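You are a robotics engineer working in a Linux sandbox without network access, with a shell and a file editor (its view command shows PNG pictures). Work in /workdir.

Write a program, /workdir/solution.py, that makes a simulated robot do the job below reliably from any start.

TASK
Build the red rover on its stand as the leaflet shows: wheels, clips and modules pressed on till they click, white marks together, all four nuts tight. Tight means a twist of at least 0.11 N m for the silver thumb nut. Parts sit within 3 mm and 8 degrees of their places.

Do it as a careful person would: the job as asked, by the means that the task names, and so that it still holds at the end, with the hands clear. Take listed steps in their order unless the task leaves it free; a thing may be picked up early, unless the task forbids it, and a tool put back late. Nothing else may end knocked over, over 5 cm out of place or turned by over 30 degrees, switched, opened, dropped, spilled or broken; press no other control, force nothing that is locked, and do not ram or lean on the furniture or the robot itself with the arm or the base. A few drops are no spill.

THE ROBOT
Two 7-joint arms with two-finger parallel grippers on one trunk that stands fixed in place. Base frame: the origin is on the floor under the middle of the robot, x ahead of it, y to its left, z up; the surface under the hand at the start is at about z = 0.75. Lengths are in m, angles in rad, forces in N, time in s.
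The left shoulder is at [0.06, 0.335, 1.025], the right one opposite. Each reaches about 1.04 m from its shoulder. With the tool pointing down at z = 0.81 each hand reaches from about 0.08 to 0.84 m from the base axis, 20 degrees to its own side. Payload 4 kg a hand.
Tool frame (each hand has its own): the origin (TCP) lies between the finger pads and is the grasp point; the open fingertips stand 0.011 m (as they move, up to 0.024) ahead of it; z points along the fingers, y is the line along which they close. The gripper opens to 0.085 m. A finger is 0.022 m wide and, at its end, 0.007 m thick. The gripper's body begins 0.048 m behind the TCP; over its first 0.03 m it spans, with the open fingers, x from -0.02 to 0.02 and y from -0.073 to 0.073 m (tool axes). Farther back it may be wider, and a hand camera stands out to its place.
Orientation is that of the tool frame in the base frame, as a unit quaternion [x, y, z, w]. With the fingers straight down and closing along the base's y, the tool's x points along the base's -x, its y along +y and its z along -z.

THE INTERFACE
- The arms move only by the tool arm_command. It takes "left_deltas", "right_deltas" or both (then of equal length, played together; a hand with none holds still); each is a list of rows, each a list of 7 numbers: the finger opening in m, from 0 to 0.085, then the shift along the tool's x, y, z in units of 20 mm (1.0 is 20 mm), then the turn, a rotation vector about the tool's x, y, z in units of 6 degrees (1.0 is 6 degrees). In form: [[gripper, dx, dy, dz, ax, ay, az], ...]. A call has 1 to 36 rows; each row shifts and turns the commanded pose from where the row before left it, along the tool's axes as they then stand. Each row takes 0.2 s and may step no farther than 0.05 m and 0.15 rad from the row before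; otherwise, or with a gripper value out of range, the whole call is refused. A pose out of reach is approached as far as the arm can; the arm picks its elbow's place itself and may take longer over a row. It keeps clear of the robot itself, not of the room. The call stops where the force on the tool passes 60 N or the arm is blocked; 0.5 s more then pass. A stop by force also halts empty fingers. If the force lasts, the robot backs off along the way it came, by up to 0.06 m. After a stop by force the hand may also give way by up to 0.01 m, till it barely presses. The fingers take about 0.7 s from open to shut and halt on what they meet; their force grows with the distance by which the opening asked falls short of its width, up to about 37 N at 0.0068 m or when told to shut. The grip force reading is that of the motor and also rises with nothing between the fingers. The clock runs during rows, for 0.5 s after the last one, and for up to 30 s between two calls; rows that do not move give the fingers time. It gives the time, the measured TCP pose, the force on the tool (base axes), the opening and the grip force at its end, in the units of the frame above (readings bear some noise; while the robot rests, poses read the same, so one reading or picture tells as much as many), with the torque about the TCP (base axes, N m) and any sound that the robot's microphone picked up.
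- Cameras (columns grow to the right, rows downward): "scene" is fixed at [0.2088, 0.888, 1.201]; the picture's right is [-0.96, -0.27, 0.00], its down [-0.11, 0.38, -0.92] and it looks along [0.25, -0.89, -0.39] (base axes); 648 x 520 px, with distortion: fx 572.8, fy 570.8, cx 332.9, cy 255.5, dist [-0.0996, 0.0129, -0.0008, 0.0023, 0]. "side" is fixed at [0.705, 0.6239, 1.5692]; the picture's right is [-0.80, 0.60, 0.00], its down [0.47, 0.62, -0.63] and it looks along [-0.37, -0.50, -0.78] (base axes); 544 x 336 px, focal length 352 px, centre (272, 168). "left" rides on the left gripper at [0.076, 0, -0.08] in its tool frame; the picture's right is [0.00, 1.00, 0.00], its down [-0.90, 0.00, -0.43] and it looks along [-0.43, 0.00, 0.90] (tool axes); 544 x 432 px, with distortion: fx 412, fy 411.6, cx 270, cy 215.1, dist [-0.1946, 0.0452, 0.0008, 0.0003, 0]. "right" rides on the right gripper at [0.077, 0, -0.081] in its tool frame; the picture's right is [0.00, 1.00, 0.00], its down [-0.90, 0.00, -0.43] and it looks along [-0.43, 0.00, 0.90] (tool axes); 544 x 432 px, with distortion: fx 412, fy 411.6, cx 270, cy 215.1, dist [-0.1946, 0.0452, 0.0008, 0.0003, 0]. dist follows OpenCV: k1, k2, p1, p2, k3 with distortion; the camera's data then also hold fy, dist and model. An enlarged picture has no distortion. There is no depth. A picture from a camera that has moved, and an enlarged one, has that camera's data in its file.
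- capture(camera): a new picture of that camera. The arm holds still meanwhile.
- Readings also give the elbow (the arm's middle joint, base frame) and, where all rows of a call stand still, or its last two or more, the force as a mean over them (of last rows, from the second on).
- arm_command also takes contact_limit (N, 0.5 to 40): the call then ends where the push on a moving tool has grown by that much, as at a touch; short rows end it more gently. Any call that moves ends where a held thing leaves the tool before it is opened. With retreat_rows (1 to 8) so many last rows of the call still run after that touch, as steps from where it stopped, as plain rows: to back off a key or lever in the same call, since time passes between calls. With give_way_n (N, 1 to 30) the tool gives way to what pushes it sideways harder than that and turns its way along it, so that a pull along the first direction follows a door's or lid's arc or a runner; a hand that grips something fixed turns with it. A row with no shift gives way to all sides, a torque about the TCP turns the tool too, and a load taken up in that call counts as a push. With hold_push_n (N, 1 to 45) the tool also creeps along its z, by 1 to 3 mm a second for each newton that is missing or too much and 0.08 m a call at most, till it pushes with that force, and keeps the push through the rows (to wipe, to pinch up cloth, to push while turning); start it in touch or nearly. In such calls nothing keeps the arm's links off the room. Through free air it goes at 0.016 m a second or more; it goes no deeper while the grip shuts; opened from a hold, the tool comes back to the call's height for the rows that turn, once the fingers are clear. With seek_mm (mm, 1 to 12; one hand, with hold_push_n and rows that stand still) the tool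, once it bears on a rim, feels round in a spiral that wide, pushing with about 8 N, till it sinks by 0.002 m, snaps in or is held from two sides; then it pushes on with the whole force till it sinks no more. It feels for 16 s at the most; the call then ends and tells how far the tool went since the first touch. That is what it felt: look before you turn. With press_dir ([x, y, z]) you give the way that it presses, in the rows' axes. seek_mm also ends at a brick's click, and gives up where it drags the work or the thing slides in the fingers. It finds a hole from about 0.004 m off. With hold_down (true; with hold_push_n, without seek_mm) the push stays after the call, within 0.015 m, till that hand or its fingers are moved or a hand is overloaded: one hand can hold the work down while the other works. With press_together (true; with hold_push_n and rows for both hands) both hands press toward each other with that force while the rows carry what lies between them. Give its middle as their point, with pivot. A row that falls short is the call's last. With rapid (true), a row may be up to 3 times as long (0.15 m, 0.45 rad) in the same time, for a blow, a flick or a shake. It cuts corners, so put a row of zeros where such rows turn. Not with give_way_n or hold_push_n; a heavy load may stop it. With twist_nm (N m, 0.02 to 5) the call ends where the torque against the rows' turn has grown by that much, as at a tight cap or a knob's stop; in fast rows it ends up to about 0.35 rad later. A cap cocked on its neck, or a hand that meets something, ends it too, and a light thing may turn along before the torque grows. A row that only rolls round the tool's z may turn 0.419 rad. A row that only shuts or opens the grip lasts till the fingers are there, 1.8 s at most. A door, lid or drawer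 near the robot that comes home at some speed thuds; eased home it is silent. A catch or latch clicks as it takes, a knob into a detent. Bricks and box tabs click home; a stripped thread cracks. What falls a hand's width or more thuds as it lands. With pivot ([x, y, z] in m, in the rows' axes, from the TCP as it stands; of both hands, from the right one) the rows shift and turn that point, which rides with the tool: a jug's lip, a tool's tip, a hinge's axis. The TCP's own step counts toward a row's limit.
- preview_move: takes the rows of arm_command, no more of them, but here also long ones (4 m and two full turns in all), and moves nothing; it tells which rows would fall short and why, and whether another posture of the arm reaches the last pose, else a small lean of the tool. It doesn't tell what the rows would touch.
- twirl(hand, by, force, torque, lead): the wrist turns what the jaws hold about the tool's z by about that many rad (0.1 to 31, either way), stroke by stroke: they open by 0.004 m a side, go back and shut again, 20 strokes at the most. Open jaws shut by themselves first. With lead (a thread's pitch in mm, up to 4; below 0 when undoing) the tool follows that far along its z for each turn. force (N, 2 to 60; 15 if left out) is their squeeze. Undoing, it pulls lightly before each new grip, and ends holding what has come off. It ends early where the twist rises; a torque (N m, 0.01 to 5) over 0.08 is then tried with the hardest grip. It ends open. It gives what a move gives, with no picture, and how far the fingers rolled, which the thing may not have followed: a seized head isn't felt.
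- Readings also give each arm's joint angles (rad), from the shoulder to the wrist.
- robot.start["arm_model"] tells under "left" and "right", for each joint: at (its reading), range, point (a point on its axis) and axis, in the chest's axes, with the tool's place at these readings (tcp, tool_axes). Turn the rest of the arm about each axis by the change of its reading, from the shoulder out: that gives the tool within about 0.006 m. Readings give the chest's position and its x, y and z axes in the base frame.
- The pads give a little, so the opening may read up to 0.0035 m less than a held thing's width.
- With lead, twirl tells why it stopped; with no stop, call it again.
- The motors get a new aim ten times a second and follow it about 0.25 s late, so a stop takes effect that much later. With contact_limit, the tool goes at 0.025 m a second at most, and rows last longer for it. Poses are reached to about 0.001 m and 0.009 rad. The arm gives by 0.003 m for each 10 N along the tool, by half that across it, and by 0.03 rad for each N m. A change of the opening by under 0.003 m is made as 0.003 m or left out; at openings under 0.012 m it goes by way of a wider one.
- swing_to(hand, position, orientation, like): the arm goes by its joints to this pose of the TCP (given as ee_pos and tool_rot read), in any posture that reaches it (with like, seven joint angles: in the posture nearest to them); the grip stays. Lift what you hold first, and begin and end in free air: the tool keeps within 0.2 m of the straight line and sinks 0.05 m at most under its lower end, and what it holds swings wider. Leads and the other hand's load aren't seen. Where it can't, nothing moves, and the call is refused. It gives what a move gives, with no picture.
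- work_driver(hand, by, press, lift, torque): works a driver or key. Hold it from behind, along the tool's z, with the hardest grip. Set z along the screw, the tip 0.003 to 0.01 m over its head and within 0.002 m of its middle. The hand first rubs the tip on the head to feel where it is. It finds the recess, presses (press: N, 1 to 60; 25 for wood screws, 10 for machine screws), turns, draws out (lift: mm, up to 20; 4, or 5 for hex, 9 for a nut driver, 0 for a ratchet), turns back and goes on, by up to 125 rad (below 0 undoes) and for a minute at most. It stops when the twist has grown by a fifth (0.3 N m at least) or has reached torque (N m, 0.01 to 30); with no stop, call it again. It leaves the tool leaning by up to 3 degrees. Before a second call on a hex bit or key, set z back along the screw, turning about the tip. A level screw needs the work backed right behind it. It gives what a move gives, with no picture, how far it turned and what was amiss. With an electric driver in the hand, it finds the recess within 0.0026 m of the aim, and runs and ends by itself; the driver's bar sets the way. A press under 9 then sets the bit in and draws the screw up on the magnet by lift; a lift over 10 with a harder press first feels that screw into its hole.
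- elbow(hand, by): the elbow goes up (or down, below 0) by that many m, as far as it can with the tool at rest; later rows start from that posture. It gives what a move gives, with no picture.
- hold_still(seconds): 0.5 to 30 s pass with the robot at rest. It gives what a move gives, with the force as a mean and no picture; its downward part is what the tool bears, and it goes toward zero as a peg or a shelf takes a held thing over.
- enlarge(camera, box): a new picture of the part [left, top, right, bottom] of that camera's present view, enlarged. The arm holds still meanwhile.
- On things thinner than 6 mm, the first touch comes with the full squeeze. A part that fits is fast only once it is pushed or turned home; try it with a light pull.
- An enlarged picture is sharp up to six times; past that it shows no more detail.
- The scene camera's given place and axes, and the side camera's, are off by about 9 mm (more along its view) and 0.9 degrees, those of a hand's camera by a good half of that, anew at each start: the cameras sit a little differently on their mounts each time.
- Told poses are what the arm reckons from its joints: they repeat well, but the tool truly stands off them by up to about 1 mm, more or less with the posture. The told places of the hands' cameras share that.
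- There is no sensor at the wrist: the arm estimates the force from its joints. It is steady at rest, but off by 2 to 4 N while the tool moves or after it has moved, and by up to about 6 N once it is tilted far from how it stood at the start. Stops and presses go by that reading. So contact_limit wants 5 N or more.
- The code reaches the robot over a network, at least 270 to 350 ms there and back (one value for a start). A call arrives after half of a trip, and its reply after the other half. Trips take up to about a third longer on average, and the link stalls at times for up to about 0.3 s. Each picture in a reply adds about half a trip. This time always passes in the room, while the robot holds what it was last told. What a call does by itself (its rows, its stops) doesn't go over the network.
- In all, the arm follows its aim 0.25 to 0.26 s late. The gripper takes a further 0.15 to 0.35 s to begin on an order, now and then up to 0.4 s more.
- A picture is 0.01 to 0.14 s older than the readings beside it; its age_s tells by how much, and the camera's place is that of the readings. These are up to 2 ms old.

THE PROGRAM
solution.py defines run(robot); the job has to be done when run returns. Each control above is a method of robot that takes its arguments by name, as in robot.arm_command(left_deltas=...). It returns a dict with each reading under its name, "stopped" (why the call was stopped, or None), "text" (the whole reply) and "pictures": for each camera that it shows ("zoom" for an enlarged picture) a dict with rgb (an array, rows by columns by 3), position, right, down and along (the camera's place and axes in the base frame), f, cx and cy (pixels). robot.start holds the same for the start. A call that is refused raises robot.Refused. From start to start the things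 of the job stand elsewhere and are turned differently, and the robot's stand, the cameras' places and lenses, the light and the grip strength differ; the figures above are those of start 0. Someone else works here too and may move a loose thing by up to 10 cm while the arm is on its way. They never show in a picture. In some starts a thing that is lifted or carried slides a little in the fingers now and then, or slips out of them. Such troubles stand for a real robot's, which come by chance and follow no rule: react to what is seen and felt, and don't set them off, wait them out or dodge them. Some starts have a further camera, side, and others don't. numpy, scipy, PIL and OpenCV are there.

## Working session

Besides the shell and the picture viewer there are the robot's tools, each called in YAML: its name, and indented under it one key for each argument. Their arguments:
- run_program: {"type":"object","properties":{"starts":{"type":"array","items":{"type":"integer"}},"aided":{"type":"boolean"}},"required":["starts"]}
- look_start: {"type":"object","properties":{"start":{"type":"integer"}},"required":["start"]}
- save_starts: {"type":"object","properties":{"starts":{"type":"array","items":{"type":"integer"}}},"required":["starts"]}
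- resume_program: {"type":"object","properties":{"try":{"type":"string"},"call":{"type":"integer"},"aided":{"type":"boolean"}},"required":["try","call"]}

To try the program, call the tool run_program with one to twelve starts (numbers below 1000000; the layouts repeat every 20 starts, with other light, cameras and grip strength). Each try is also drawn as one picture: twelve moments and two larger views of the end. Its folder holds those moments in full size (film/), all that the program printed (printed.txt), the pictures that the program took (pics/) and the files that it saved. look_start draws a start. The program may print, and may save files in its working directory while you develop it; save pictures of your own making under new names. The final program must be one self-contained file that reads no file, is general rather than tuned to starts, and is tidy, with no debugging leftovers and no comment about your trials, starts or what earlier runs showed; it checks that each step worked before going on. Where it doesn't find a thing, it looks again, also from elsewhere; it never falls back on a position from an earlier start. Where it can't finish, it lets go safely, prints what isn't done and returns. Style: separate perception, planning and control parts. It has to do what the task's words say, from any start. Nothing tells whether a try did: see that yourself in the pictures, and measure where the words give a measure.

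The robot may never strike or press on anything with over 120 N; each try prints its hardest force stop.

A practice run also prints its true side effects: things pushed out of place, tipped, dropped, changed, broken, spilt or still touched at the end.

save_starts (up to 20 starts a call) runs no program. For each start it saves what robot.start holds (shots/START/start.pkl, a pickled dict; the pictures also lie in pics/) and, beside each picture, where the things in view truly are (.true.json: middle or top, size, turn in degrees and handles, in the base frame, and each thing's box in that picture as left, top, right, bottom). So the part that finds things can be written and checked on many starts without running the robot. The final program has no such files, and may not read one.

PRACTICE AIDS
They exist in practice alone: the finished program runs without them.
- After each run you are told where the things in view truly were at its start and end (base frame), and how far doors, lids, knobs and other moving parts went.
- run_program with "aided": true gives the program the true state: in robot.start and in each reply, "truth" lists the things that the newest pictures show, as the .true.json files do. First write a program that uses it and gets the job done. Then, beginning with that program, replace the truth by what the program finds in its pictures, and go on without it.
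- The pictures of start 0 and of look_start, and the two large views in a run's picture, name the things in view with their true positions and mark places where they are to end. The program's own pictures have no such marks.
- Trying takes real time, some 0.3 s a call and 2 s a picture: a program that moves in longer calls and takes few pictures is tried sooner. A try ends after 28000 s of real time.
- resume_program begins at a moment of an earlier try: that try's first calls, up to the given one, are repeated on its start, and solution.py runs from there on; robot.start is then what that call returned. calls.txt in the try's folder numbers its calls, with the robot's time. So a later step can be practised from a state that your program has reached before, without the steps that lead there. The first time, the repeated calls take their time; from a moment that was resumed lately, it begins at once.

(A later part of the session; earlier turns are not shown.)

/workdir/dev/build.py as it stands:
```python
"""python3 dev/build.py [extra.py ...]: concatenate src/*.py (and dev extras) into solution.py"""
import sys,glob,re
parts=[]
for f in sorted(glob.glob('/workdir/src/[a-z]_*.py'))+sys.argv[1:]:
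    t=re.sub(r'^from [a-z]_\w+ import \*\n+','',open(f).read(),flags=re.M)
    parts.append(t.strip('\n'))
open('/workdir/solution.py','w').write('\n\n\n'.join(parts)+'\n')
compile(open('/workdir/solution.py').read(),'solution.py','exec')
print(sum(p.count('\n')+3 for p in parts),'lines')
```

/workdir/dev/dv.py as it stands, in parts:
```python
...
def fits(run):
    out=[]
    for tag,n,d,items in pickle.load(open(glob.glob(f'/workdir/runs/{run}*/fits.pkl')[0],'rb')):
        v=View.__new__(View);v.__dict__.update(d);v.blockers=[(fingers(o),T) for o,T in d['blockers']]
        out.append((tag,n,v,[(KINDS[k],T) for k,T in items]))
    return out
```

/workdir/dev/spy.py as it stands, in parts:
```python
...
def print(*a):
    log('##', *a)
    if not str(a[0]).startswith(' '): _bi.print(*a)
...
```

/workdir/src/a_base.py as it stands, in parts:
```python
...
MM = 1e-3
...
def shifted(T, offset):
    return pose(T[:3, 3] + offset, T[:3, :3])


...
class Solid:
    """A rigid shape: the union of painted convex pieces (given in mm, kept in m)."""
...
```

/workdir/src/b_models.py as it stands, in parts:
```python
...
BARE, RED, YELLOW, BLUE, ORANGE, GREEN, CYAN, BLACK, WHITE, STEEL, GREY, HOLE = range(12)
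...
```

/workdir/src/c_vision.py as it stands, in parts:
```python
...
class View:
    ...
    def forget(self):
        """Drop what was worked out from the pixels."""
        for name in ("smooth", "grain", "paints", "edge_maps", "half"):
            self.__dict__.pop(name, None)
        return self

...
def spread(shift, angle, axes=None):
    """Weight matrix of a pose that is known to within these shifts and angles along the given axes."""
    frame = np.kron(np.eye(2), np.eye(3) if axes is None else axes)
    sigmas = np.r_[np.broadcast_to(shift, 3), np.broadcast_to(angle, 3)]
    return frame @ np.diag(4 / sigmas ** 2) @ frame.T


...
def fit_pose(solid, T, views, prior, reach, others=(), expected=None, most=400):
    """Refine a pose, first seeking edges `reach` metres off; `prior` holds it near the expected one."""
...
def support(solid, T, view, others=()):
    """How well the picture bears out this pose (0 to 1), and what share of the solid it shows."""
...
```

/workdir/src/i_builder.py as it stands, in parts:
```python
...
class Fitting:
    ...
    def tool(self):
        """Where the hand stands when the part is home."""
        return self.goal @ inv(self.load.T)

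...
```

```bash
cd /workdir; cat src/h_scout.py src/i_builder.py
```

```text
from g_arm import *


# ======================================================================================
# Control: looking round
# ======================================================================================

class Scout:
    """Moves the hands' cameras about and keeps the picture of the bench up to date."""

    CALIBRATION_VIEWS = {"right": ((0, 25), (-90, 25), (-180, 25), (-270, 65)),
                         "left": ((-90, 65), (0, 25), (-180, 25), (-270, 25))}
    SURVEY_VIEWS = [(-0.02, y, -180) for y in (0.1, 0.28, 0.44)] + [(0.11, y, 0) for y in (0.44, 0.28, 0.1)]
    UNSEEN = Solid([box((-400, 400), (-900, 900), (-100, 90), BARE), box((190, 400), (-900, 900), (0, 220), BARE)])

    def __init__(self, robot):
        self.robot = robot
        self.arms = [Arm(robot, side) for side in ("right", "left")]
        self.bench = self.planner = None
        self.centre = red_spot([View(picture) for picture in robot.start["pictures"].values()])

    def relief(self, extra=()):
        if self.planner is None:
            return Relief([(self.UNSEEN, pose(self.centre))], self.centre[2])
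        return self.planner.relief([*self.bench.things(), *extra])

    def park(self, arm, extra=()):
        if not arm.parked:
            yaw = -100 * DEG if arm.side == "left" else -170 * DEG
            arm.travel(pose([0.3, 0, 1.1] + 0.55 * arm.outward, upright_tool(yaw)), self.relief(extra))
            arm.parked = True

    def other(self, arm):
        return self.arms[arm is self.arms[0]]

    def make_way(self, arm):
        self.park(self.other(arm))

    def look_at(self, arm, point, distance, yaw, slant):
        """A picture of a point from about the wanted side; a list, as there may be no way to get one."""
        self.make_way(arm)
        arm.set_fingers(FULLY_OPEN)
        relief = self.relief()
        for goal in viewpoints(arm.chain, point, distance, yaw * DEG, slant * DEG)[:40]:
            way = relief.hand_room(FULLY_OPEN, goal)[0] >= 12 and arm.way_to(goal, relief)
            if way:
                arm.travel(goal, relief, way)
                return [arm.capture()]
        return []

    def calibrate_on_chassis(self, arm):
        """Find the chassis and, by it, the true seat of the hand's camera; returns the pictures."""
        views, chassis = [], self.bench and self.bench.chassis
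        for yaw, slant in self.CALIBRATION_VIEWS[arm.side]:
            views += self.look_at(arm, self.centre, 0.32, yaw, slant)
            if chassis is None and views:
                score, found = find_chassis(views[-1], self.centre)
                if score > BELIEVED:
                    chassis, self.centre = pose(found[:3, 3], rot(heading(found) * Z)), found[:3, 3]
        if chassis is None:
            raise Setback("the chassis was not found")
        pads = pad_view(views)
        mount = rough_mount(pads)
        for view in views:
            view.T = view.told @ mount
        chassis = fit_pose(CHASSIS, chassis, views, spread([0.02, 0.02, 0.01], [0.002, 0.002, 0.1]), 0.01)
        chassis, arm.correction = calibrate(views, pads, chassis, mount)
        if joint_support(CHASSIS, chassis, views) < BELIEVED:
            raise Setback(f"the {arm.side} camera could not be calibrated")
        self.bench = self.bench or Bench(chassis)
        offset = self.bench.chassis[:3, 3] - chassis[:3, 3]
        arm.bias, arm.T = arm.bias + offset, shifted(arm.T, offset)
        for view in views:
            view.T = shifted(view.T, offset)
        return views

    def scan_side(self, arm):
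        """Pictures of the half of the bench that lies on this arm's side."""
        return [view for ahead, aside, yaw in self.SURVEY_VIEWS for view in
                self.look_at(arm, self.centre + [ahead, 0, -0.025] + aside * arm.outward, 0.38, yaw, 20)]

    def survey(self):
        views = []
        for arm in self.arms:
            views += self.calibrate_on_chassis(arm) + self.scan_side(arm)
            if self.bench.leaflet is None:
                views += self.look_at(arm, self.centre + [0.22, -0.03, 0.08], 0.5, 0, 55)
                self.bench.leaflet = find_leaflet(views, self.bench)[1]
        self.planner = Planner(self.bench, [arm.chain for arm in self.arms])
        for kind in KIT:
            self.identify(kind, views)

    def identify(self, kind, views, **where):
        """Give the parts of this kind that have no place yet the places that the views bear out."""
        missing = [part for part in self.bench.parts if part.kind is kind and part.T is None and not part.held]
        if missing:
            for part, (score, T) in zip(missing, find_parts(kind, len(missing), views, self.bench, **where)):
                if score > BELIEVED:
                    part.T = T

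    def find_again(self, part, near):
        """Look for a part that is not where it was: first round the given point, then everywhere."""
        part.T, views = None, []
        point = np.r_[near[:2], self.bench.ground(near)]
        arm = self.arms[int(point[1] > (0.15 if self.arms[1].parked else -0.15))]
        for yaw in (0, -180):
            views += self.look_at(arm, point, 0.4, yaw, 15)
        for any_rest in (False, True):
            self.identify(part.kind, views, centre=point, radius=0.14, any_rest=any_rest)
        for arm in self.arms if part.T is None else ():
            views += self.scan_side(arm)
        for any_rest in (False, True):
            self.identify(part.kind, views, any_rest=any_rest)
from h_scout import *


# ======================================================================================
# Control: putting a held part into its seat
# ======================================================================================

class Fitting:
    """Brings the part in an arm's fingers to its seat and makes it fast there."""

    TRIES = 2
    TOUCH, LIGHT_PUSH, PUSHES, HOLD_DOWN = 10, 12, (22, 34, 45), 40
    HOME, ENTERED, NEARLY_ENTERED, OVERRUN = 2 * MM, 2.8 * MM, 4.8 * MM, -5 * MM
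    PITCH, TIGHT = 1.0, 0.2

    def __init__(self, scout, arm, seat, goal):
        self.scout, self.arm, self.helper, self.load = scout, arm, scout.other(arm), arm.load
        self.seat, self.goal = seat, goal
        self.way = scout.bench.chassis[:3, :3] @ seat.way

    @property
    def tool(self):
        """Where the hand stands when the part is home."""
        return self.goal @ inv(self.load.T)

    @property
    def entry(self):
        return shifted(self.tool, -self.way * (RUN_UP + self.seat.depth))

    @property
    def missing(self):
        return (self.tool[:3, 3] - self.arm.T[:3, 3]) @ self.way

    def carry_out(self):
        arm, go_home = self.arm, {LAID: self.lay, PRESSED: self.press, SCREWED: self.screw}[self.seat.fixing]
        arm.travel(shifted(self.entry, 0.03 * Z), self.scout.relief())
        with self.chassis_held() if self.seat.steadied else contextlib.nullcontext():
            self.line_up()
            for _ in range(self.TRIES):
                self.line_up()
                arm.clicked = False
                if go_home():
                    return
                arm.move(shifted(arm.T, self.way * ((self.entry[:3, 3] - arm.T[:3, 3]) @ self.way)))
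        raise Setback(f"the {self.seat.kind.name} would not go home")

    @contextlib.contextmanager
    def chassis_held(self):
        """The other hand holds the rover down on its stand meanwhile."""
        helper, hand = self.helper, self.arm.solids() + self.arm.solids(self.tool)
        goal = self.scout.planner.holding_pose(helper.chain, hand)
        if goal is None:
            raise Setback("the rover cannot be held down")
        helper.set_fingers(0)
        helper.travel(shifted(goal, HOVER * Z), self.scout.relief(hand))
        try:
            if helper.move(shifted(goal, 0.015 * Z)):
                raise Setback("the rover cannot be held down")
            helper.move(shifted(goal, -3 * MM * Z), contact_limit=self.TOUCH)
            helper.press(unit(-Z - 0.35 * self.seat.sideways * self.way), self.HOLD_DOWN, 8, hold_down=True)
            yield
        finally:
            helper.relax()
            helper.rise(HOVER)
            self.scout.park(helper, hand)

    def line_up(self):
        """Look at the held part and at its seat, and bring the one before the other."""
        arm, load = self.arm, self.load
        view = arm.capture()
        score, T = sight_held(self.seat.kind, arm.T @ load.T, view, arm.T)
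        if score < BELIEVED:
            raise Setback(f"the {self.seat.kind.name} has shifted in the fingers")
        load.T = inv(arm.T) @ T
        self.goal = seen_seat(self.seat, self.goal, view, self.scout.bench,
                              [(self.seat.kind.solid, T), *self.helper.solids()])
        shift, angle = gap_between(arm.T, self.entry)
        if shift > 0.7 * MM or angle > 0.008:
            if arm.move(*([shifted(self.entry, 0.015 * Z)] if shift > 0.02 else []), self.entry):
                raise Setback(f"the {arm.side} arm was stopped before the seat")

    def feed(self, depth):
        """Go in till the part is within `depth` of home, feeling for the opening where it meets a rim."""
        self.arm.move(shifted(self.tool, MM * self.way), contact_limit=self.TOUCH)
        for _ in range(3):
            if self.missing < depth or self.arm.clicked:
                return True
            before = self.missing
            self.arm.press(self.way, self.LIGHT_PUSH, 3, seek_mm=3)
            self.arm.relax()
            if self.missing > before - MM:
                return False
            if self.missing > depth:
                self.arm.move(shifted(self.arm.T, (self.missing + MM) * self.way), contact_limit=self.TOUCH)
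        return self.missing < depth

    def lay(self):
        return self.feed(self.HOME)

    def press(self):
        if self.feed(self.ENTERED) or self.missing < self.NEARLY_ENTERED:
            for force in self.PUSHES:
                if not self.arm.clicked and self.missing > self.OVERRUN:
                    self.arm.press(self.way, force, 6)
            self.arm.relax()
        return self.arm.clicked

    def screw(self):
        arm = self.arm
        arm.move(shifted(self.tool, -self.way * (self.seat.depth - 4 * MM)), contact_limit=5)
        print("   nut missing", self.missing / MM)
        arm.load = None
        for _ in range(3):
            arm.note(arm.robot.twirl(hand=arm.side, by=31, force=15, torque=self.TIGHT, lead=self.PITCH))
            print("   nut missing", self.missing / MM)
            if "twist" in arm.reply["text"]:
                break
        arm.opening = arm.width
        arm.load = self.load
        return True


# ======================================================================================
# Control: building the rover
# ======================================================================================

class Builder:
    TOUCH = 8
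    MOVES_A_PART, SPARE_MOVES = 4, 8

    def __init__(self, robot):
        self.scout, self.steps = Scout(robot), leaflet_steps()

    @property
    def bench(self):
        return self.scout.bench

    def open_seats(self, step):
        return [seat for seat in step if not (self.bench and self.bench.filling(seat))]

    def build(self):
        if self.scout.planner is None:
            self.scout.survey()
        for step in self.steps:
            moves_left = self.MOVES_A_PART * len(step) + self.SPARE_MOVES
            while seats := self.open_seats(step):
                if not moves_left:
                    raise Setback(f"the {seats[0].kind.name} could not be fitted")
                moves_left -= 1
                try:
                    self.advance(seats)
                except Setback as setback:
                    self.report(setback)

    def report(self, setback):
        print(f"Trying again: {setback}.")

    def advance(self, seats):
        """Make one move toward filling these seats."""
        for part in self.bench.parts:
            if part.T is None and any(seat.kind is part.kind for seat in seats):
                self.scout.find_again(part, self.scout.centre if part.last_seen is None else part.last_seen)
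        move = self.scout.planner.next_move(seats)
        if move.cost == math.inf:
            raise Setback(f"no way was found to fit the {seats[0].kind.name}")
        arm = self.scout.arms[move.hand]
        self.scout.make_way(arm)
        if self.pick(arm, move):
            try:
                self.deliver(arm, move)
            except Setback:
                self.empty_hand(arm, move)
                raise

    def pick(self, arm, move):
        """Take the part; False if it has turned out to lie otherwise than was planned for."""
        part, planned = move.part, move.start @ move.grip
        arm.set_fingers(FULLY_OPEN)
        arm.travel(shifted(planned, HOVER * Z), self.scout.relief())
        score, found = sight(part.kind, move.start, arm.capture(), self.bench, self.bench.things(but=part))
        if score < BELIEVED:
            part.lose()
            raise Setback(f"the {part.kind.name} is not where it was")
        part.T, tool = found, found @ move.grip
        shift, angle = gap_between(planned, tool)
        if shift > 5 * MM or angle > 10 * DEG:
            return False
        arm.set_fingers(move.openings[0])
        stopped = arm.move(shifted(tool, 0.05 * Z)) or arm.move(tool, contact_limit=self.TOUCH)
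        if not stopped:
            arm.set_fingers(0)
        if stopped or not -3.5 * MM < arm.width - move.width < 2 * MM:
            part.failed_grips.append(move.grip)
            arm.set_fingers(move.openings[0])
            arm.rise(HOVER)
            raise Setback(f"the {part.kind.name} could not be gripped")
        held = inv(move.grip)
        arm.load = Load(part, nudged(held, twist_between(held, inv(arm.T) @ found) * [1, 0, 1, 0, 1, 0]), move.width)
        move.start = found
        part.take()
        return True

    def deliver(self, arm, move):
        """Bring the held part to its seat, or to the spot where it is to be gripped anew."""
        if move.seat is None:
            self.put_down(arm, move.goal, move.openings[1])
        else:
            fitting = Fitting(self.scout, arm, move.seat, move.goal)
            fitting.carry_out()
            self.release(arm, move.openings[1])
            self.inspect(arm, move.part, move.seat, fitting.goal)

    def put_down(self, arm, goal, opening):
        load = arm.load
        arm.travel(shifted(goal @ inv(load.T), 0.04 * Z), self.scout.relief())
        score, T = sight_held(load.part.kind, arm.T @ load.T, arm.capture(), arm.T)
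        if score > BELIEVED:
            load.T = inv(arm.T) @ T
        tool = goal @ inv(load.T)
        arm.move(shifted(tool, 0.02 * Z))
        arm.move(shifted(tool, -0.5 * MM * Z), contact_limit=6)
        self.release(arm, opening)

    def release(self, arm, opening):
        load, arm.load = arm.load, None
        load.part.put(arm.T @ load.T)
        arm.set_fingers(opening)
        arm.rise(HOVER)

    def empty_hand(self, arm, move):
        """After a setback, put the part back where it was taken from, unless it has fallen already."""
        try:
            if arm.load:
                arm.rest(1)
                self.put_down(arm, move.start, move.openings[0])
        except Slipped:
            load, arm.load = arm.load, None
            load.part.put(arm.T @ load.T)
            load.part.lose()
            arm.rise(0.04)

    def inspect(self, arm, part, seat, goal):
        """Make sure by a picture that the part sits in its seat."""
        arm.set_fingers(FULLY_OPEN)
        view, others = arm.capture(), self.bench.things(but=part)
        T = fit_pose(part.kind.solid, goal, [view], spread(MM, 0.02), 2 * MM, others)
        print("   inspect", support(part.kind.solid, T, view, others), twist_between(goal, T) * 1e3)
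        part.T, part.seat = self.bench.place_of(seat), seat


def run(robot):
    builder = Builder(robot)
    builder.build()
    for arm in builder.scout.arms:
        builder.scout.park(arm)
```

```bash
cd /workdir; cat src/e_kinematics.py; cat dev/mk.py dev/spy.py dev/lg.sh dev/fv.py dev/dv.py
```

```text
from d_search import *


# ======================================================================================
# Planning: reach and routes
# ======================================================================================

DOWN = np.diag([-1.0, 1.0, -1.0])
ROW_SHIFT, ROW_TURN = 0.04, 0.13


def upright_tool(yaw, tilt=0.0):
    """Fingers down, leaning by `tilt` the way that the hand's camera looks, which is `yaw`."""
    return rot(yaw * Z) @ rot(-tilt * Y) @ DOWN


def backed_off(T, distance):
    return shifted(T, -distance * T[:3, 2])


def straight(A, B, shift=ROW_SHIFT, angle=ROW_TURN):
    """Poses from A (left out) to B."""
    twist = twist_between(A, B)
    count = max(1, math.ceil(np.linalg.norm(twist[:3]) / shift), math.ceil(np.linalg.norm(twist[3:]) / angle))
    return [nudged(A, twist * (i + 1) / count) for i in range(count)]


class Chain:
    """The kinematics of one arm, worked for many postures at once."""

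    EASY = np.array([0, 0.5, 0, 1.4, 0, 1.2, 0])
    SWIVEL, ROLL = 2, 6

    def __init__(self, model, chest):
        self.at, self.limits = np.array(model["at"]), np.array(model["range"])
        self.limits[3, 0], self.limits[5, 0] = 0.25, 0.1
        self.points = apply(chest, model["point"])
        self.side = np.sign(self.points[0, 1])
        self.axes = np.array([unit(chest[:3, :3] @ axis) for axis in model["axis"]])
        self.skews = np.array([np.cross(np.eye(3), axis) for axis in self.axes])
        u, _, vt = np.linalg.svd(np.transpose(model["tool_axes"]))
        self.tool = chest @ pose(model["tcp"], u @ vt)

    def forward(self, q):
        """Tool poses, and a point and the axis of each joint."""
        angles = (np.atleast_2d(q) - self.at)[..., None, None]
        turns = np.eye(3) + np.sin(angles) * self.skews + (1 - np.cos(angles)) * (self.skews @ self.skews)
        R, t = np.eye(3), np.zeros(3)
        points, axes = np.empty((2, len(angles), 7, 3))
        for j in range(7):
            points[:, j], axes[:, j] = R @ self.points[j] + t, R @ self.axes[j]
            R = R @ turns[:, j]
            t = points[:, j] - R @ self.points[j]
        T = np.tile(np.eye(4), (len(angles), 1, 1))
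        T[:, :3, :3], T[:, :3, 3] = R @ self.tool[:3, :3], R @ self.tool[:3, 3] + t
        return T, points, axes

    def solve(self, goals):
        """Elbow-up postures for these tool poses, and their strain (inf where out of reach)."""
        goals = np.reshape(goals, (-1, 4, 4))
        q = np.tile(self.EASY, (len(goals), 1))
        for _ in range(22):
            T, points, axes = self.forward(q)
            error = np.c_[goals[:, :3, 3] - T[:, :3, 3], 0.3 * cross(T[:, :3, 2], goals[:, :3, 2])]
            swings = axes - (axes * T[:, None, :3, 2]).sum(2, keepdims=True) * T[:, None, :3, 2]
            J = np.concatenate([cross(axes, T[:, None, :3, 3] - points), 0.3 * swings], 2)
            J[:, [self.SWIVEL, self.ROLL]] = 0
            step = np.linalg.solve(J @ J.transpose(0, 2, 1) + 2e-4 * np.eye(7), J @ error[..., None])[..., 0]
            q = np.clip(q + step / np.maximum(1, np.abs(step).max(1) / 0.45)[:, None], *self.limits.T)
        T, points, axes = self.forward(q)
        q[:, self.ROLL] = np.arctan2((cross(T[:, :3, 0], goals[:, :3, 0]) * axes[:, self.ROLL]).sum(1),
                                     (T[:, :3, 0] * goals[:, :3, 0]).sum(1))
        room = np.minimum(q - self.limits[:, 0], self.limits[:, 1] - q)
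        ahead, across = points[:, 5, 0], -self.side * points[:, 5, 1]
        strain = (ramp(room, 0.55, 0.1) ** 2).sum(1) + ramp(ahead, 0.22, 0.14) + ramp(across, 0.1, 0.36)
        usable = (np.linalg.norm(error, axis=1) < 0.002) & (room.min(1) > 0.1) & (ahead > 0.14) & (across < 0.36)
        return q, np.where(usable, strain, np.inf)

    def sweep(self, q_from, q_to):
        """Tool poses on the way by the joints from one posture to another."""
        change = q_to - q_from
        count = 2 + int(np.abs(change) @ [35, 35, 20, 28, 14, 18, 7])
        return self.forward(q_from + np.linspace(0, 1, count)[:, None] * change)[0]


@functools.lru_cache(200)
def stamp(solid, pose_bytes):
    """The first cell that a placed solid covers on a millimetre grid, and its heights from there on."""
    T = np.frombuffer(pose_bytes).reshape(4, 4)
    cells = apply(T, solid.vertices)[:, :2] / MM
    low, high = np.floor(cells.min(0)).astype(int), np.ceil(cells.max(0)).astype(int)
    return low, solid.tops(T, *(np.arange(a, b + 1) * MM for a, b in zip(low, high)))


class Relief:
    """The height of things on a millimetre grid, widened by each of several margins.

    What clears the relief at some pose also clears it all the way straight up from there.
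    """

    MARGINS = np.array([0, 1, 2, 4, 7, 12])
    KERNELS = [cv2.getStructuringElement(shape, (3, 3)) for shape in (cv2.MORPH_CROSS, cv2.MORPH_RECT)]

    def __init__(self, things, floor=-1.0):
        stamps = [stamp(solid, np.ascontiguousarray(T).tobytes()) for solid, T in things]
        border = self.MARGINS[-1] + 1
        self.corner = np.min([low for low, _ in stamps], 0) - border
        self.size = np.max([low + tops.shape for low, tops in stamps], 0) + border - self.corner
        heights = np.full(self.size, floor, np.float32)
        for low, tops in stamps:
            i, j = low - self.corner
            patch = heights[i:i + tops.shape[0], j:j + tops.shape[1]]
            np.maximum(patch, tops, out=patch)
        self.layers = [heights]
        for margin in range(1, border):
            heights = cv2.dilate(heights, self.KERNELS[margin % 2]) + np.float32(MM)
            if margin in self.MARGINS:
                self.layers.append(heights)

    def room(self, cloud, poses):
        """For each pose of a cloud of points, the widest margin that it keeps (mm); -1 if it keeps none."""
        poses, cloud = np.float32(poses).reshape(-1, 4, 4), np.float32(cloud.T)
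        rooms = np.full(len(poses), self.MARGINS[-1])
        for first in range(0, len(poses), 64):
            world = poses[first:first + 64, :3, :3] @ cloud + poses[first:first + 64, :3, 3:]
            i, j = (np.clip(world[:, k] * 1000 + np.float32(0.5 - self.corner[k]), 0, self.size[k] - 1).astype(np.int32)
                    for k in (0, 1))
            cells, z = (i * int(self.size[1]) + j).ravel(), world[:, 2].ravel()
            close = np.flatnonzero(z <= self.layers[-1].ravel()[cells])
            for layer, kept in zip(self.layers[::-1], [*self.MARGINS[-2::-1], -1]):
                close = close[z[close] <= layer.ravel()[cells[close]]]
                rooms[first + close // cloud.shape[1]] = kept
        return rooms

    def hand_room(self, opening, tools):
        """The same for the hand, whose body is given a wider berth than its fingers."""
        rooms = self.room(finger_cloud(round(opening / MM)), tools)
        left = rooms >= 0
        body = self.room(BODY_CLOUD, np.reshape(tools, (-1, 4, 4))[left])
        rooms[left] = np.minimum(rooms[left], np.where(body < self.MARGINS[-1], body - 3, body))
        return rooms


@functools.cache
def finger_cloud(opening_mm):
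    solid = fingers(opening_mm)
    fine = solid.skin(2.5 * MM)
    return np.vstack([solid.skin(6 * MM), fine[fine[:, 2] > solid.high[2] - 8 * MM]])


BODY_CLOUD = np.vstack([PALM.skin(10 * MM), WRIST.skin(22 * MM)])


def route(chain, A, q_from, B, relief, opening, load):
    """Poses, the first over A and the last over B, between which the arm can swing clear of everything."""
    lowest, q_here = min(A[2, 3], B[2, 3]), chain.solve(A)[0][0]
    options = itertools.product((0, 0.015, 0.03, 0.05, 0.075, 0.1, 0.14, 0.19, 0.25),
                                ((1, True), (2, True), (2, False), (4, True), (4, False)))
    for rise, (legs, direct) in sorted(options, key=lambda option: option[0] + 0.035 * option[1][0]):
        ends = np.array([shifted(T, max(0, lowest + rise - T[2, 3]) * Z) for T in (A, B)])
        (q_first, q_last), strain = chain.solve(ends)
        q_first = q_from + wrap(q_first - q_here)
        stops = chain.forward(np.linspace(q_first, q_last, legs + 1))[0]
        axes = slice(0 if direct else 2, 3)
        stops[:, axes, 3] = np.linspace(*ends[:, axes, 3], legs + 1)
        stops[[0, -1]] = ends
        postures, strain = chain.solve(stops)
        postures[0] = q_first
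        if not np.isfinite(strain[int(np.allclose(ends[0], A)):]).all():
            continue
        sweeps = [chain.sweep(a, b) for a, b in zip(postures, postures[1:])]
        if all(swept[:, 2, 3].min() > swept[[0, -1], 2, 3].min() - 0.04 and relief.hand_room(opening, swept).min() >= 12
               and (load is None or relief.room(load, swept).min() >= 12) for swept in sweeps):
            return list(stops)
    return None


def viewpoints(chain, target, distance, yaw, slant):
    """Reachable tool poses whose camera faces the target, those nearest to the wanted view first."""
    askew = math.acos(CAMERA_IN_TOOL[2, 2])
    poses, costs = [], []
    for swing, lean in itertools.product(np.arange(-180, 180, 15) * DEG, np.array([0, -12, 12, 24, 36]) * DEG):
        R = upright_tool(yaw + swing, slant + lean - askew)
        poses.append(pose(target - R @ (CAMERA_IN_TOOL[:3, 3] + distance * CAMERA_IN_TOOL[:3, 2]), R))
        costs.append(abs(swing) + 2 * abs(lean))
    costs = costs + chain.solve(poses)[1]
    return [poses[i] for i in np.argsort(costs) if np.isfinite(costs[i])]
"""python3 dev/mk.py [run_folder call] [extra.py]: dev build, optionally resuming from a saved state"""
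import sys,subprocess,pickle,base64,glob
a=sys.argv[1:];extra=[x for x in a if x.endswith('.py')];a=[x for x in a if not x.endswith('.py')]
subprocess.run(['python3','/workdir/dev/build.py','/workdir/dev/spy.py',*extra],check=True)
if a:
    S=pickle.load(open(glob.glob(f'/workdir/runs/{a[0]}*/states.pkl')[0],'rb'));n=int(a[1])
    assert n in S,sorted(S)
    t=open('/workdir/solution.py').read().replace('RESUME = None',f'RESUME = ({n}, "{base64.b64encode(pickle.dumps(S[n])).decode()}")')
    open('/workdir/solution.py','w').write(t)
# ---- development harness (never part of the final program) ----
import pickle as _pk, time as _tm, traceback as _tb, base64 as _b64, builtins as _bi
np.set_printoptions(precision=1, suppress=True, linewidth=200)
_LOG = open('log.txt', 'w', buffering=1)
_FITS = []
def log(*a): _bi.print(*a, file=_LOG)
def print(*a):
    log('##', *a)
    if not str(a[0]).startswith(' '): _bi.print(*a)
def _tl(T): return '%.0f' % (math.acos(min(1, -T[2, 2])) / DEG) + ('^' if T[2, 0] > .1 else 'v' if T[2, 0] < -.1 else '')
def _short(s):
    return re.sub(r'; the commanded pose.*| \((left|right) hand\)', '', s).replace('the force on the tool changed by as much as was asked', 'TOUCH')
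class Spy:
    def __init__(self, robot, n0=0):
        self._r, self.n, self.start, self.Refused, self.pics = robot, n0, robot.start, robot.Refused, 0
    def __getattr__(self, name):
        f = getattr(self._r, name)
        def call(**k):
            side = k.get('hand') or k.get('camera') or ('left' if 'left_deltas' in k else 'right')
            self.n += 1
            try: r = f(**k)
            except self.Refused as x:
                log(self.n, name, side, 'REFUSED', str(x)[:200]); raise
            opts = {a: (np.round(np.array(b, float), 2).tolist()) for a, b in k.items() if a not in ('hand', 'camera', 'position', 'orientation', 'like') and 'deltas' not in a}
            s = ''
            if name == 'arm_command':
                rows = np.array(k[side + '_deltas']); s = 'x%d op%.0f d%s ' % (len(rows), rows[0, 0] / MM, rows[:, 1:4].sum(0) * 20)
            if side + '_ee_pos' in r:
                s += 't%.0f p%s F%s w%.1f g%.0f' % (r['clock'], np.array(r[side + '_ee_pos']) / MM, np.array(r[side + '_wrist_force']), r[side + '_grip_width'] / MM, r[side + '_grip_force'])
            extra = [l for l in r['text'].split('\n') if l.strip() and not l.startswith(('clock', 'left_', 'right_', 'chest', 'left joints', 'right joints')) and l != r['stopped']] if name != 'capture' else []
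            if name == 'capture': self.pics += 1; s += 'pic%d' % self.pics
            if name != 'hold_still' or extra: log(self.n, name[:5], side[0].upper(), s, opts or '', _short(r['stopped'] or ''), ' / '.join(extra)[:400])
            return r
        return call
def _keep(tag, view, items):
    v = copy.copy(view).forget(); v.blockers = [(round(s.high[2] * 1e6), T) for s, T in v.blockers]
    v.__class__ = _Plain; d = dict(v.__dict__)
    d['blockers'] = [(next(o for o in range(90) if fingers(o) is s), T) for s, T in view.blockers]
    _FITS.append((tag, SPY.n, d, items))
class _Plain: pass
def _wrap():
    g = globals()
    def sight_(kind, T, view, *a, f=sight):
        r = f(kind, T, view, *a); log('   sight', kind.name, '%.2f' % r[0], twist_between(T, r[1]) * 1e3); _keep('sight', view, [(kind.name, T), (kind.name, r[1])]); return r
    def held_(kind, T, view, tool, f=sight_held):
        r = f(kind, T, view, tool); log('   held', kind.name, '%.2f' % r[0], 'tool axes', (twist_between(T, r[1]).reshape(2, 3) @ tool[:3, :3]).ravel() * 1e3); _keep('held', view, [(kind.name, T), (kind.name, r[1])]); return r
    def seat_(seat, goal, view, *a, f=seen_seat):
        r = f(seat, goal, view, *a); log('   seat', twist_between(goal, r) * 1e3); return r
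    g.update(sight=sight_, sight_held=held_, seen_seat=seat_)
    def next_move(self, seats, f=Planner.next_move):
        _save(); t = _tm.time(); m = f(self, seats)
        if m.cost < math.inf: log(f"=== {m.part.kind.name} {'seat %s' % (m.seat.T[:3, 3] / MM) if m.seat else 'STAGE'} {'RL'[m.hand]} cost {m.cost:.1f} w{m.width/MM:.0f} open{np.array(m.openings)/MM} {_tl(m.start@m.grip)}>{_tl(m.goal@m.grip)} from {m.start[:3,3]/MM} to {m.goal[:3,3]/MM} ({_tm.time()-t:.0f}s)")
        return m
    Planner.next_move = next_move
    def move(self, *goals, f=Arm.move, **k):
        r = f(self, *goals, **k); e = twist_between(goals[-1], self.T) * 1e3
        if k or np.abs(e[:3]).max() > 1.5: log('      err', e)
        return r
    Arm.move = move
    for name in ('lay', 'press', 'screw'):
        def home(self, f=getattr(Fitting, name)):
            r = f(self); log('   FIT', self.seat.kind.name, r, 'missing %.1f' % (self.missing / MM), 'off', (self.arm.T[:3, 3] - self.tool[:3, 3]) / MM); return r
        setattr(Fitting, name, home)
    def holding_pose(self, chain, hand, f=Planner.holding_pose):
        T = f(self, chain, hand)
        if T is not None: log('   holder z', T[:3, 2] * 10, 'x', T[:3, 0] * 10, 'gap %.0f' % (1e3 * min(s.distance(apply(inv(W) @ T, BODY_CLOUD)).min() for s, W in hand)))
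        return T
    Planner.holding_pose = holding_pose
    def report(self, setback, f=Builder.report):
        f(self, setback); self.fails = getattr(self, 'fails', 0) + 1
        if self.fails >= FAILS: raise SystemExit
    Builder.report = report
    def capture(self, f=Arm.capture):
        v = f(self); _keep('pic', v, []); return v
    Arm.capture = capture
_STATES = {}
def _save():
    B = BUILDER; seats = [s for st in B.steps for s in st]; b = B.bench
    _STATES[SPY.n] = dict(chassis=b.chassis, tray=b.tray, leaflet=b.leaflet, centre=B.scout.centre,
        parts=[dict(p.__dict__, kind=p.kind.name, seat=seats.index(p.seat) if p.seat else None) for p in b.parts],
        arms=[dict(correction=a.correction, bias=a.bias, opening=a.opening, parked=a.parked) for a in B.scout.arms], start={k: v for k, v in START.items() if k in ('arm_model', 'chest position', 'chest axes')})
    _pk.dump(_STATES, open('states.pkl', 'wb'))
def _restore(B, S):
    seats = [s for st in B.steps for s in st]; b = B.scout.bench = Bench(S['chassis']); b.tray, b.leaflet, B.scout.centre = S['tray'], S['leaflet'], S['centre']
    for p, d in zip(b.parts, S['parts']): p.__dict__.update(d, kind=p.kind, seat=None if d['seat'] is None else seats[d['seat']])
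    for a, d in zip(B.scout.arms, S['arms']): a.__dict__.update(d); a.note(SPY.start)
    B.scout.planner = Planner(b, [a.chain for a in B.scout.arms])
FAILS = 2
RESUME = None
_run = run
def run(robot):
    global SPY, START, Builder, red_spot
    S = RESUME and _pk.loads(_b64.b64decode(RESUME[1]))
    SPY = Spy(robot, RESUME[0] if S else 0); _wrap()
    if S:
        SPY.start = {'pictures': {}, **S['start'], **robot._r.hold_still(seconds=.5)} if False else {'pictures': {}, **SPY.hold_still(seconds=.5), **S['start']}
        red_spot = lambda views: S['centre']
    START = SPY.start
    class B(Builder):
        def __init__(self, robot):
            global BUILDER
            super().__init__(robot); BUILDER = self
            if S: _restore(self, S)
    Builder = B
    t = _tm.time()
    try: _run(SPY)
    except BaseException:
        log(_tb.format_exc()); _bi.print('CRASH', _tb.format_exc()[-400:])
    finally:
        log('real %.0f s, cpu %.0f s' % (_tm.time() - t, _tm.process_time()))
        _pk.dump(_FITS, open('fits.pkl', 'wb'))
#!/bin/bash
# lg.sh run [from_call [to_call]] : condensed log
awk -v a=${2:-0} -v b=${3:-99999} '/^[0-9]+ /{n=$1} n>=a && n<=b' /workdir/runs/$1*/log.txt | grep -v "swing [LR] t.*g[0-9]* *$\|op85 .*g0 *$\|captu\|^      err" | sed -E "s/'(hold_push_n|press_dir|contact_limit|seek_mm)'/\1/g; s/arm_c //; s/ +/ /g; s/press_dir: \[[^]]*\]//; s/it sank and bears again, or is held from two sides/SANK/; s/tool went since the first touch/went/" | cut -c1-${W:-230}
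"""python3 fv.py run n1 n2 ... : overlays of the fits at these calls (raw | fitted)"""
from dv import *
F=fits(sys.argv[1]);ims=[];pad=float(os.environ.get('PAD',.015)) if (os:=__import__('os')) else 0
for n in map(int,sys.argv[2:]):
    E=[f for f in F if f[1]==n];f=next((f for f in E if f[3]),E[0]);v=f[2]
    if f[3]:
        k,T=f[3][-1];b=around(v,k.solid,T,pad);s=420/(b[2]-b[0])
        ims+=[overlay(v,[],b,s,label=f'{n} {f[0]}'),overlay(v,[(k.solid,T)],b,s)]
    else: ims.append(overlay(v,[],(56,0,488,432),420/432,label=f'{n}'))
tile(ims,int(os.environ.get('COLS',4)))
import sys,pickle,time,glob,json;sys.path[:0]=['/workdir']
import importlib
from solution import *
from PIL import Image,ImageDraw
np.set_printoptions(precision=3,suppress=True,linewidth=200)
def overlay(view,items,box=None,k=3,col=[(255,0,255),(0,255,255),(255,255,0),(0,255,0)],label=None):
    """items: (solid,T); box in px"""
    im=Image.fromarray(view.rgb)
    if box is None: box=(0,0,*view.size)
    box=[int(b) for b in box]
    im=im.crop(box);im=im.resize((int(im.width*k),int(im.height*k)),Image.BICUBIC);d=ImageDraw.Draw(im)
    for i,(s,T) in enumerate(items):
        o=outline_of(s,T,view,most=600)
        for p in (view.project(apply(T,o.points))-box[:2]+.5)*k: d.ellipse([p[0]-.8,p[1]-.8,p[0]+.8,p[1]+.8],fill=col[i%len(col)])
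    if label: d.text((3,3),label,fill=(255,0,255))
    return im
def around(view,solid,T,pad=.012):
    c=apply(T,solid.middle);p=view.project(c);r=(solid.radius+pad)*view.scale(c);return (p[0]-r,p[1]-r,p[0]+r,p[1]+r)
def tile(ims,cols,out='/workdir/view/a.png',size=None):
    if size: ims=[i.resize((size,int(size*i.height/i.width)),Image.LANCZOS) for i in ims]
    w=max(i.width for i in ims);h=max(i.height for i in ims);M=Image.new('RGB',(w*min(cols,len(ims)),h*((len(ims)+cols-1)//cols)))
    for k,i in enumerate(ims): M.paste(i,((k%cols)*w,(k//cols)*h))
    M.save(out)
def load(n):
    """views in the right arm's frame, chassis pose"""
    d=pickle.load(open('/workdir/dev/data.pkl','rb'))[n];D=pickle.load(open(d['file'],'rb'));C=d['cal']['right'][0];vs=[]
    for e in D['log']:
        T,c=d['cal'][e['hand']];b=C[:3,3]-T[:3,3]
        v=mkview(e,c,b);v.tag=e['tag'];v.hand=e['hand'];vs.append(v)
    return vs,C
def truth(n): return json.load(open(f'/workdir/shots/{n%20}/pics/000_scene.true.json'))['things']
def ortho(vs,C,level,xr=(-260,260),yr=(-600,600),res=.8):
    xs,ys=np.arange(*xr,res)*MM,np.arange(*yr,res)*MM
    g=apply(C,np.stack([*np.meshgrid(xs,ys,indexing='ij'),np.full((len(xs),len(ys)),level)],-1));st=[]
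    for v in vs:
        p=v.project(g).astype(np.float32);im=cv2.remap(v.rgb,p[...,0],p[...,1],cv2.INTER_LINEAR).astype(np.float32)
        ok=v.inside(p)&~((p[...,1]>270)&(np.abs(p[...,0]-272)>110));im[~ok]=np.nan;st.append(im)
    return np.array(st)
def mkview(e,c=None,b=0):
    R=(View(e['pic']).told@inv(CAMERA_IN_TOOL))[:3,:3];T=pose(e['T'][:3,3]+b,R)
    return View(e['pic'],apply(T,CAMERA_IN_TOOL[:3,3]),c,[(fingers(85),T)])
def state(run,n=None):
    """bench, chains, steps from a dev run's saved state"""
    A=pickle.load(open(glob.glob(f'/workdir/runs/{run}*/states.pkl')[0],'rb'));S=A[max(A) if n is None else n]
    steps=leaflet_steps();seats=[s for st in steps for s in st];b=Bench(S['chassis']);b.tray,b.leaflet=S['tray'],S['leaflet']
    for p,d in zip(b.parts,S['parts']): p.__dict__.update(d,kind=p.kind,seat=None if d['seat'] is None else seats[d['seat']])
    st=S['start'];chains=[Chain(st['arm_model'][s],pose(st['chest position'],np.transpose(st['chest axes']))) for s in('right','left')]
    return b,chains,steps
KINDS={k.name:k for k in KIT}
def fits(run):
    out=[]
    for tag,n,d,items in pickle.load(open(glob.glob(f'/workdir/runs/{run}*/fits.pkl')[0],'rb')):
        v=View.__new__(View);v.__dict__.update(d);v.blockers=[(fingers(o),T) for o,T in d['blockers']]
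        out.append((tag,n,v,[(KINDS[k],T) for k,T in items]))
    return out
```

```bash
cd /workdir; export OMP_NUM_THREADS=1; dev/lg.sh 016 298; python3 dev/build.py; cd dev; PAD=.02 python3 fv.py 016 303 311 315
```

```text
## inspect (0.6038064244356874, 1.0) [ 0.5 -0.9 0.7 5. 2.4 1.3]
=== spacer seat [-86. -48. 0.] L cost 1.0 w13 open[25. 21.] 14^>15^ from [505.2 407.8 750.1] to [546.1 17.1 780.1] (3s)
 sight spacer 0.71 [ 0.4 -1.2 -0.3 -17.6 -7.9 4.3]
304 L x1 op25 d[0. 0. 0.] t780 p[504.3 408.4 864.3] F[-1.2 -3.5 -1.2] w25.2 g0 
305 L x1 op25 d[-5.8 0. 24.6] t781 p[504.3 408.5 838.9] F[-0.2 -2.3 -1.7] w25.2 g0 
306 L x2 op25 d[-12.5 0.3 48.3] t784 p[503.8 407.9 788.8] F[-0.1 -1.9 -1. ] w25.2 g0 {contact_limit: 8.0} 
307 L x1 op0 d[0. 0. 0.] t785 p[503.6 407.5 789. ] F[-0.3 -2.6 -0.8] w12.4 g37 
308 L x1 op0 d[ 7.8 0.1 -29. ] t786 p[504. 407.5 819. ] F[ 0.7 -3.4 -1.7] w12.4 g37 
 held spacer 0.22 tool axes [-0.1 -0.1 -0. -4. 1.1 -1. ]
 held spacer 0.38 tool axes [ -17.6 -0. -1.7 -0. -354.7 -0. ]
316 L x3 op0 d[-3.7 -0. 13.4] t808 p[504.5 406.3 815.3] F[ 0. -0.8 -1.1] w12.4 g37 
317 L x1 op0 d[-11.8 -0.1 16.9] t810 p[505. 406.2 795. ] F[-1. -1.3 1.2] w12.0 g37 {contact_limit: 6.0} 
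318 L x1 op25 d[0. 0. 0.] t811 p[504.6 405.9 794.6] F[-0.4 -1.1 -0.8] w25.2 g0 
319 L x2 op25 d[ 43.6 0.3 -61. ] t813 p[504.5 406.3 869.9] F[-0.2 -2.6 -2.1] w25.2 g0 
## Trying again: the spacer has shifted in the fingers.
=== spacer seat [-86. -48. 0.] L cost 1.0 w13 open[25. 21.] 15^>15^ from [506. 406.7 749.6] to [546.1 17.1 780.1] (3s)
 sight spacer 0.18 [ 0.7 1.5 0.1 -3.5 1.7 -0.6]
## Trying again: the spacer is not where it was.
Traceback (most recent call last):
 File "solution.py", line 2045, in build
 self.advance(seats)
 ~~~~~~~~~~~~^^^^^^^
 File "solution.py", line 2062, in advance
 if self.pick(arm, move):
 ~~~~~~~~~^^^^^^^^^^^
 File "solution.py", line 2077, in pick
 raise Setback(f"the {part.kind.name} is not where it was")
<run_path>.Setback: the spacer is not where it was

During handling of the above exception, another exception occurred:

Traceback (most recent call last):
 File "solution.py", line 2257, in run
 try: _run(SPY)
 ~~~~^^^^^
 File "solution.py", line 2147, in run
 builder.build()
 ~~~~~~~~~~~~~^^
 File "solution.py", line 2047, in build
 self.report(setback)
 ~~~~~~~~~~~^^^^^^^^^
 File "solution.py", line 2222, in report
 if self.fails >= FAILS: raise SystemExit
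 ^^^^^^^^^^^^^^^^
SystemExit

real 233 s, cpu 12 s
2151 lines
```

View /workdir/view/a.png

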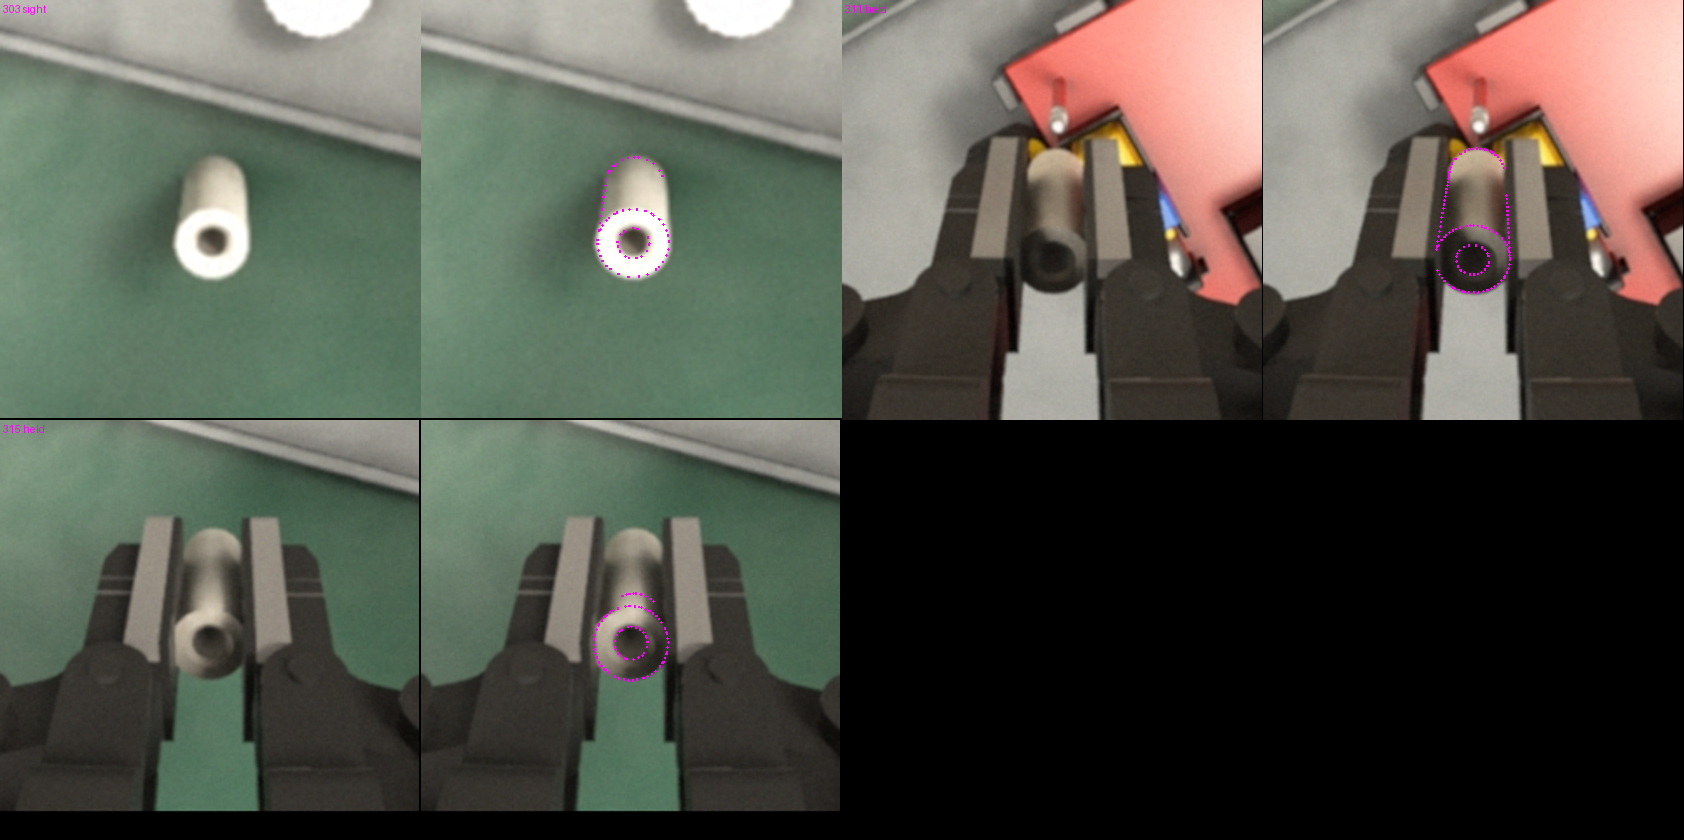

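```bash
cd /workdir; export OMP_NUM_THREADS=1; cat > dev/t18.py <<'E'
from dv import *
def lift(v,g):
    v=copy.copy(v).forget();v.rgb=(255*(v.rgb/255)**g).astype(np.uint8);return v
for run in sys.argv[1:]:
  for tag,n,v,items in fits(run):
    if tag!='held': continue
    k,T=items[0];tool=v.blockers[0][1];out=[]
    sh=Solid([(p,GREY if c==WHITE else c) for p,c in k.pieces])
    for s,g in ((k.solid,1),(sh,1),(sh,.7),(sh,.5)):
        w=lift(v,g);prior=spread([.6*MM,.4*MM,.6*MM],[.012,.03,.012],tool[:3,:3])
        F=fit_pose(s,T,[w],prior,2*MM);out.append('%.2f'%support(s,F,w)[0])
        bad=[support(s,fit_pose(s,shifted(T,d*MM*tool[:3,0]+e*MM*tool[:3,2]),[w],prior,2*MM),w)[0] for d,e in((5,0),(-5,0),(0,7))]
        out[-1]+='(%.2f)'%max(bad)
    print(run,n,k.name,*out)
E
cd dev; python3 t18.py 012 014 015 016
```

```text
012 88 motor 0.60(0.18) 0.59(0.18) 0.56(0.17) 0.52(0.15)
012 91 motor 0.61(0.20) 0.60(0.19) 0.60(0.20) 0.57(0.19)
012 110 motor 0.59(0.22) 0.59(0.22) 0.56(0.21) 0.53(0.20)
012 113 motor 0.52(0.21) 0.51(0.21) 0.50(0.22) 0.46(0.23)
012 131 clip 0.58(0.20) 0.58(0.20) 0.50(0.17) 0.33(0.12)
012 134 clip 0.58(0.32) 0.58(0.32) 0.47(0.28) 0.31(0.20)
012 165 clip 0.31(0.25) 0.31(0.25) 0.29(0.25) 0.25(0.23)
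012 168 clip 0.33(0.20) 0.33(0.20) 0.32(0.21) 0.28(0.18)
012 190 wheel 0.63(0.18) 0.63(0.18) 0.62(0.18) 0.60(0.18)
012 193 wheel 0.65(0.18) 0.65(0.18) 0.64(0.18) 0.62(0.17)
014 132 clip 0.56(0.23) 0.56(0.23) 0.47(0.21) 0.32(0.16)
014 135 clip 0.56(0.27) 0.56(0.27) 0.48(0.24) 0.32(0.17)
014 158 clip 0.57(0.20) 0.57(0.20) 0.54(0.20) 0.43(0.16)
014 161 clip 0.57(0.22) 0.57(0.22) 0.56(0.22) 0.43(0.18)
014 184 wheel 0.62(0.16) 0.62(0.16) 0.60(0.17) 0.59(0.16)
014 187 wheel 0.63(0.17) 0.63(0.17) 0.62(0.17) 0.60(0.17)
014 218 wheel 0.56(0.17) 0.56(0.17) 0.55(0.18) 0.53(0.18)
014 221 wheel 0.48(0.19) 0.48(0.19) 0.48(0.19) 0.46(0.19)
014 250 battery 0.63(0.31) 0.63(0.31) 0.58(0.30) 0.52(0.27)
014 253 battery 0.61(0.33) 0.61(0.33) 0.58(0.32) 0.50(0.29)
014 261 battery 0.61(0.36) 0.61(0.36) 0.58(0.36) 0.50(0.32)
014 270 battery 0.52(0.32) 0.52(0.32) 0.51(0.32) 0.45(0.29)
014 283 battery 0.35(0.35) 0.35(0.35) 0.37(0.34) 0.33(0.23)
014 300 battery 0.64(0.32) 0.64(0.32) 0.60(0.31) 0.52(0.28)
014 303 battery 0.61(0.34) 0.61(0.34) 0.58(0.34) 0.49(0.30)
014 312 battery 0.42(0.21) 0.42(0.21) 0.42(0.22) 0.38(0.21)
014 321 battery 0.44(0.27) 0.44(0.27) 0.44(0.27) 0.39(0.25)
014 334 battery 0.45(0.26) 0.45(0.26) 0.45(0.26) 0.41(0.24)
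014 351 battery 0.63(0.31) 0.63(0.31) 0.60(0.30) 0.53(0.27)
014 354 battery 0.61(0.34) 0.61(0.34) 0.59(0.33) 0.51(0.29)
014 363 battery 0.60(0.36) 0.60(0.36) 0.57(0.35) 0.50(0.31)
014 372 battery 0.55(0.31) 0.55(0.31) 0.53(0.31) 0.46(0.28)
014 385 battery 0.51(0.27) 0.51(0.27) 0.51(0.26) 0.46(0.25)
015 251 battery 0.64(0.31) 0.64(0.31) 0.60(0.30) 0.52(0.27)
015 254 battery 0.61(0.31) 0.61(0.31) 0.58(0.31) 0.50(0.28)
015 275 line sensor 0.45(0.20) 0.43(0.20) 0.43(0.20) 0.39(0.19)
015 278 line sensor 0.46(0.19) 0.44(0.18) 0.41(0.19) 0.37(0.19)
015 285 line sensor 0.44(0.20) 0.42(0.20) 0.40(0.20) 0.37(0.19)
015 294 line sensor 0.44(0.21) 0.42(0.21) 0.40(0.21) 0.37(0.20)
015 307 line sensor 0.46(0.18) 0.49(0.18) 0.46(0.18) 0.42(0.18)
015 324 line sensor 0.44(0.21) 0.46(0.19) 0.43(0.18) 0.40(0.18)
015 327 line sensor 0.45(0.19) 0.46(0.20) 0.45(0.19) 0.40(0.18)
015 335 line sensor 0.42(0.17) 0.43(0.18) 0.41(0.18) 0.38(0.18)
015 344 line sensor 0.42(0.20) 0.43(0.20) 0.41(0.19) 0.38(0.18)
015 357 line sensor 0.45(0.21) 0.46(0.21) 0.43(0.21) 0.40(0.20)
016 281 line sensor 0.42(0.19) 0.41(0.19) 0.41(0.18) 0.38(0.18)
016 284 line sensor 0.42(0.18) 0.41(0.18) 0.40(0.18) 0.37(0.18)
016 311 spacer 0.19(0.12) 0.33(0.21) 0.38(0.24) 0.39(0.25)
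016 315 spacer 0.29(0.17) 0.46(0.29) 0.46(0.29) 0.46(0.29)
```

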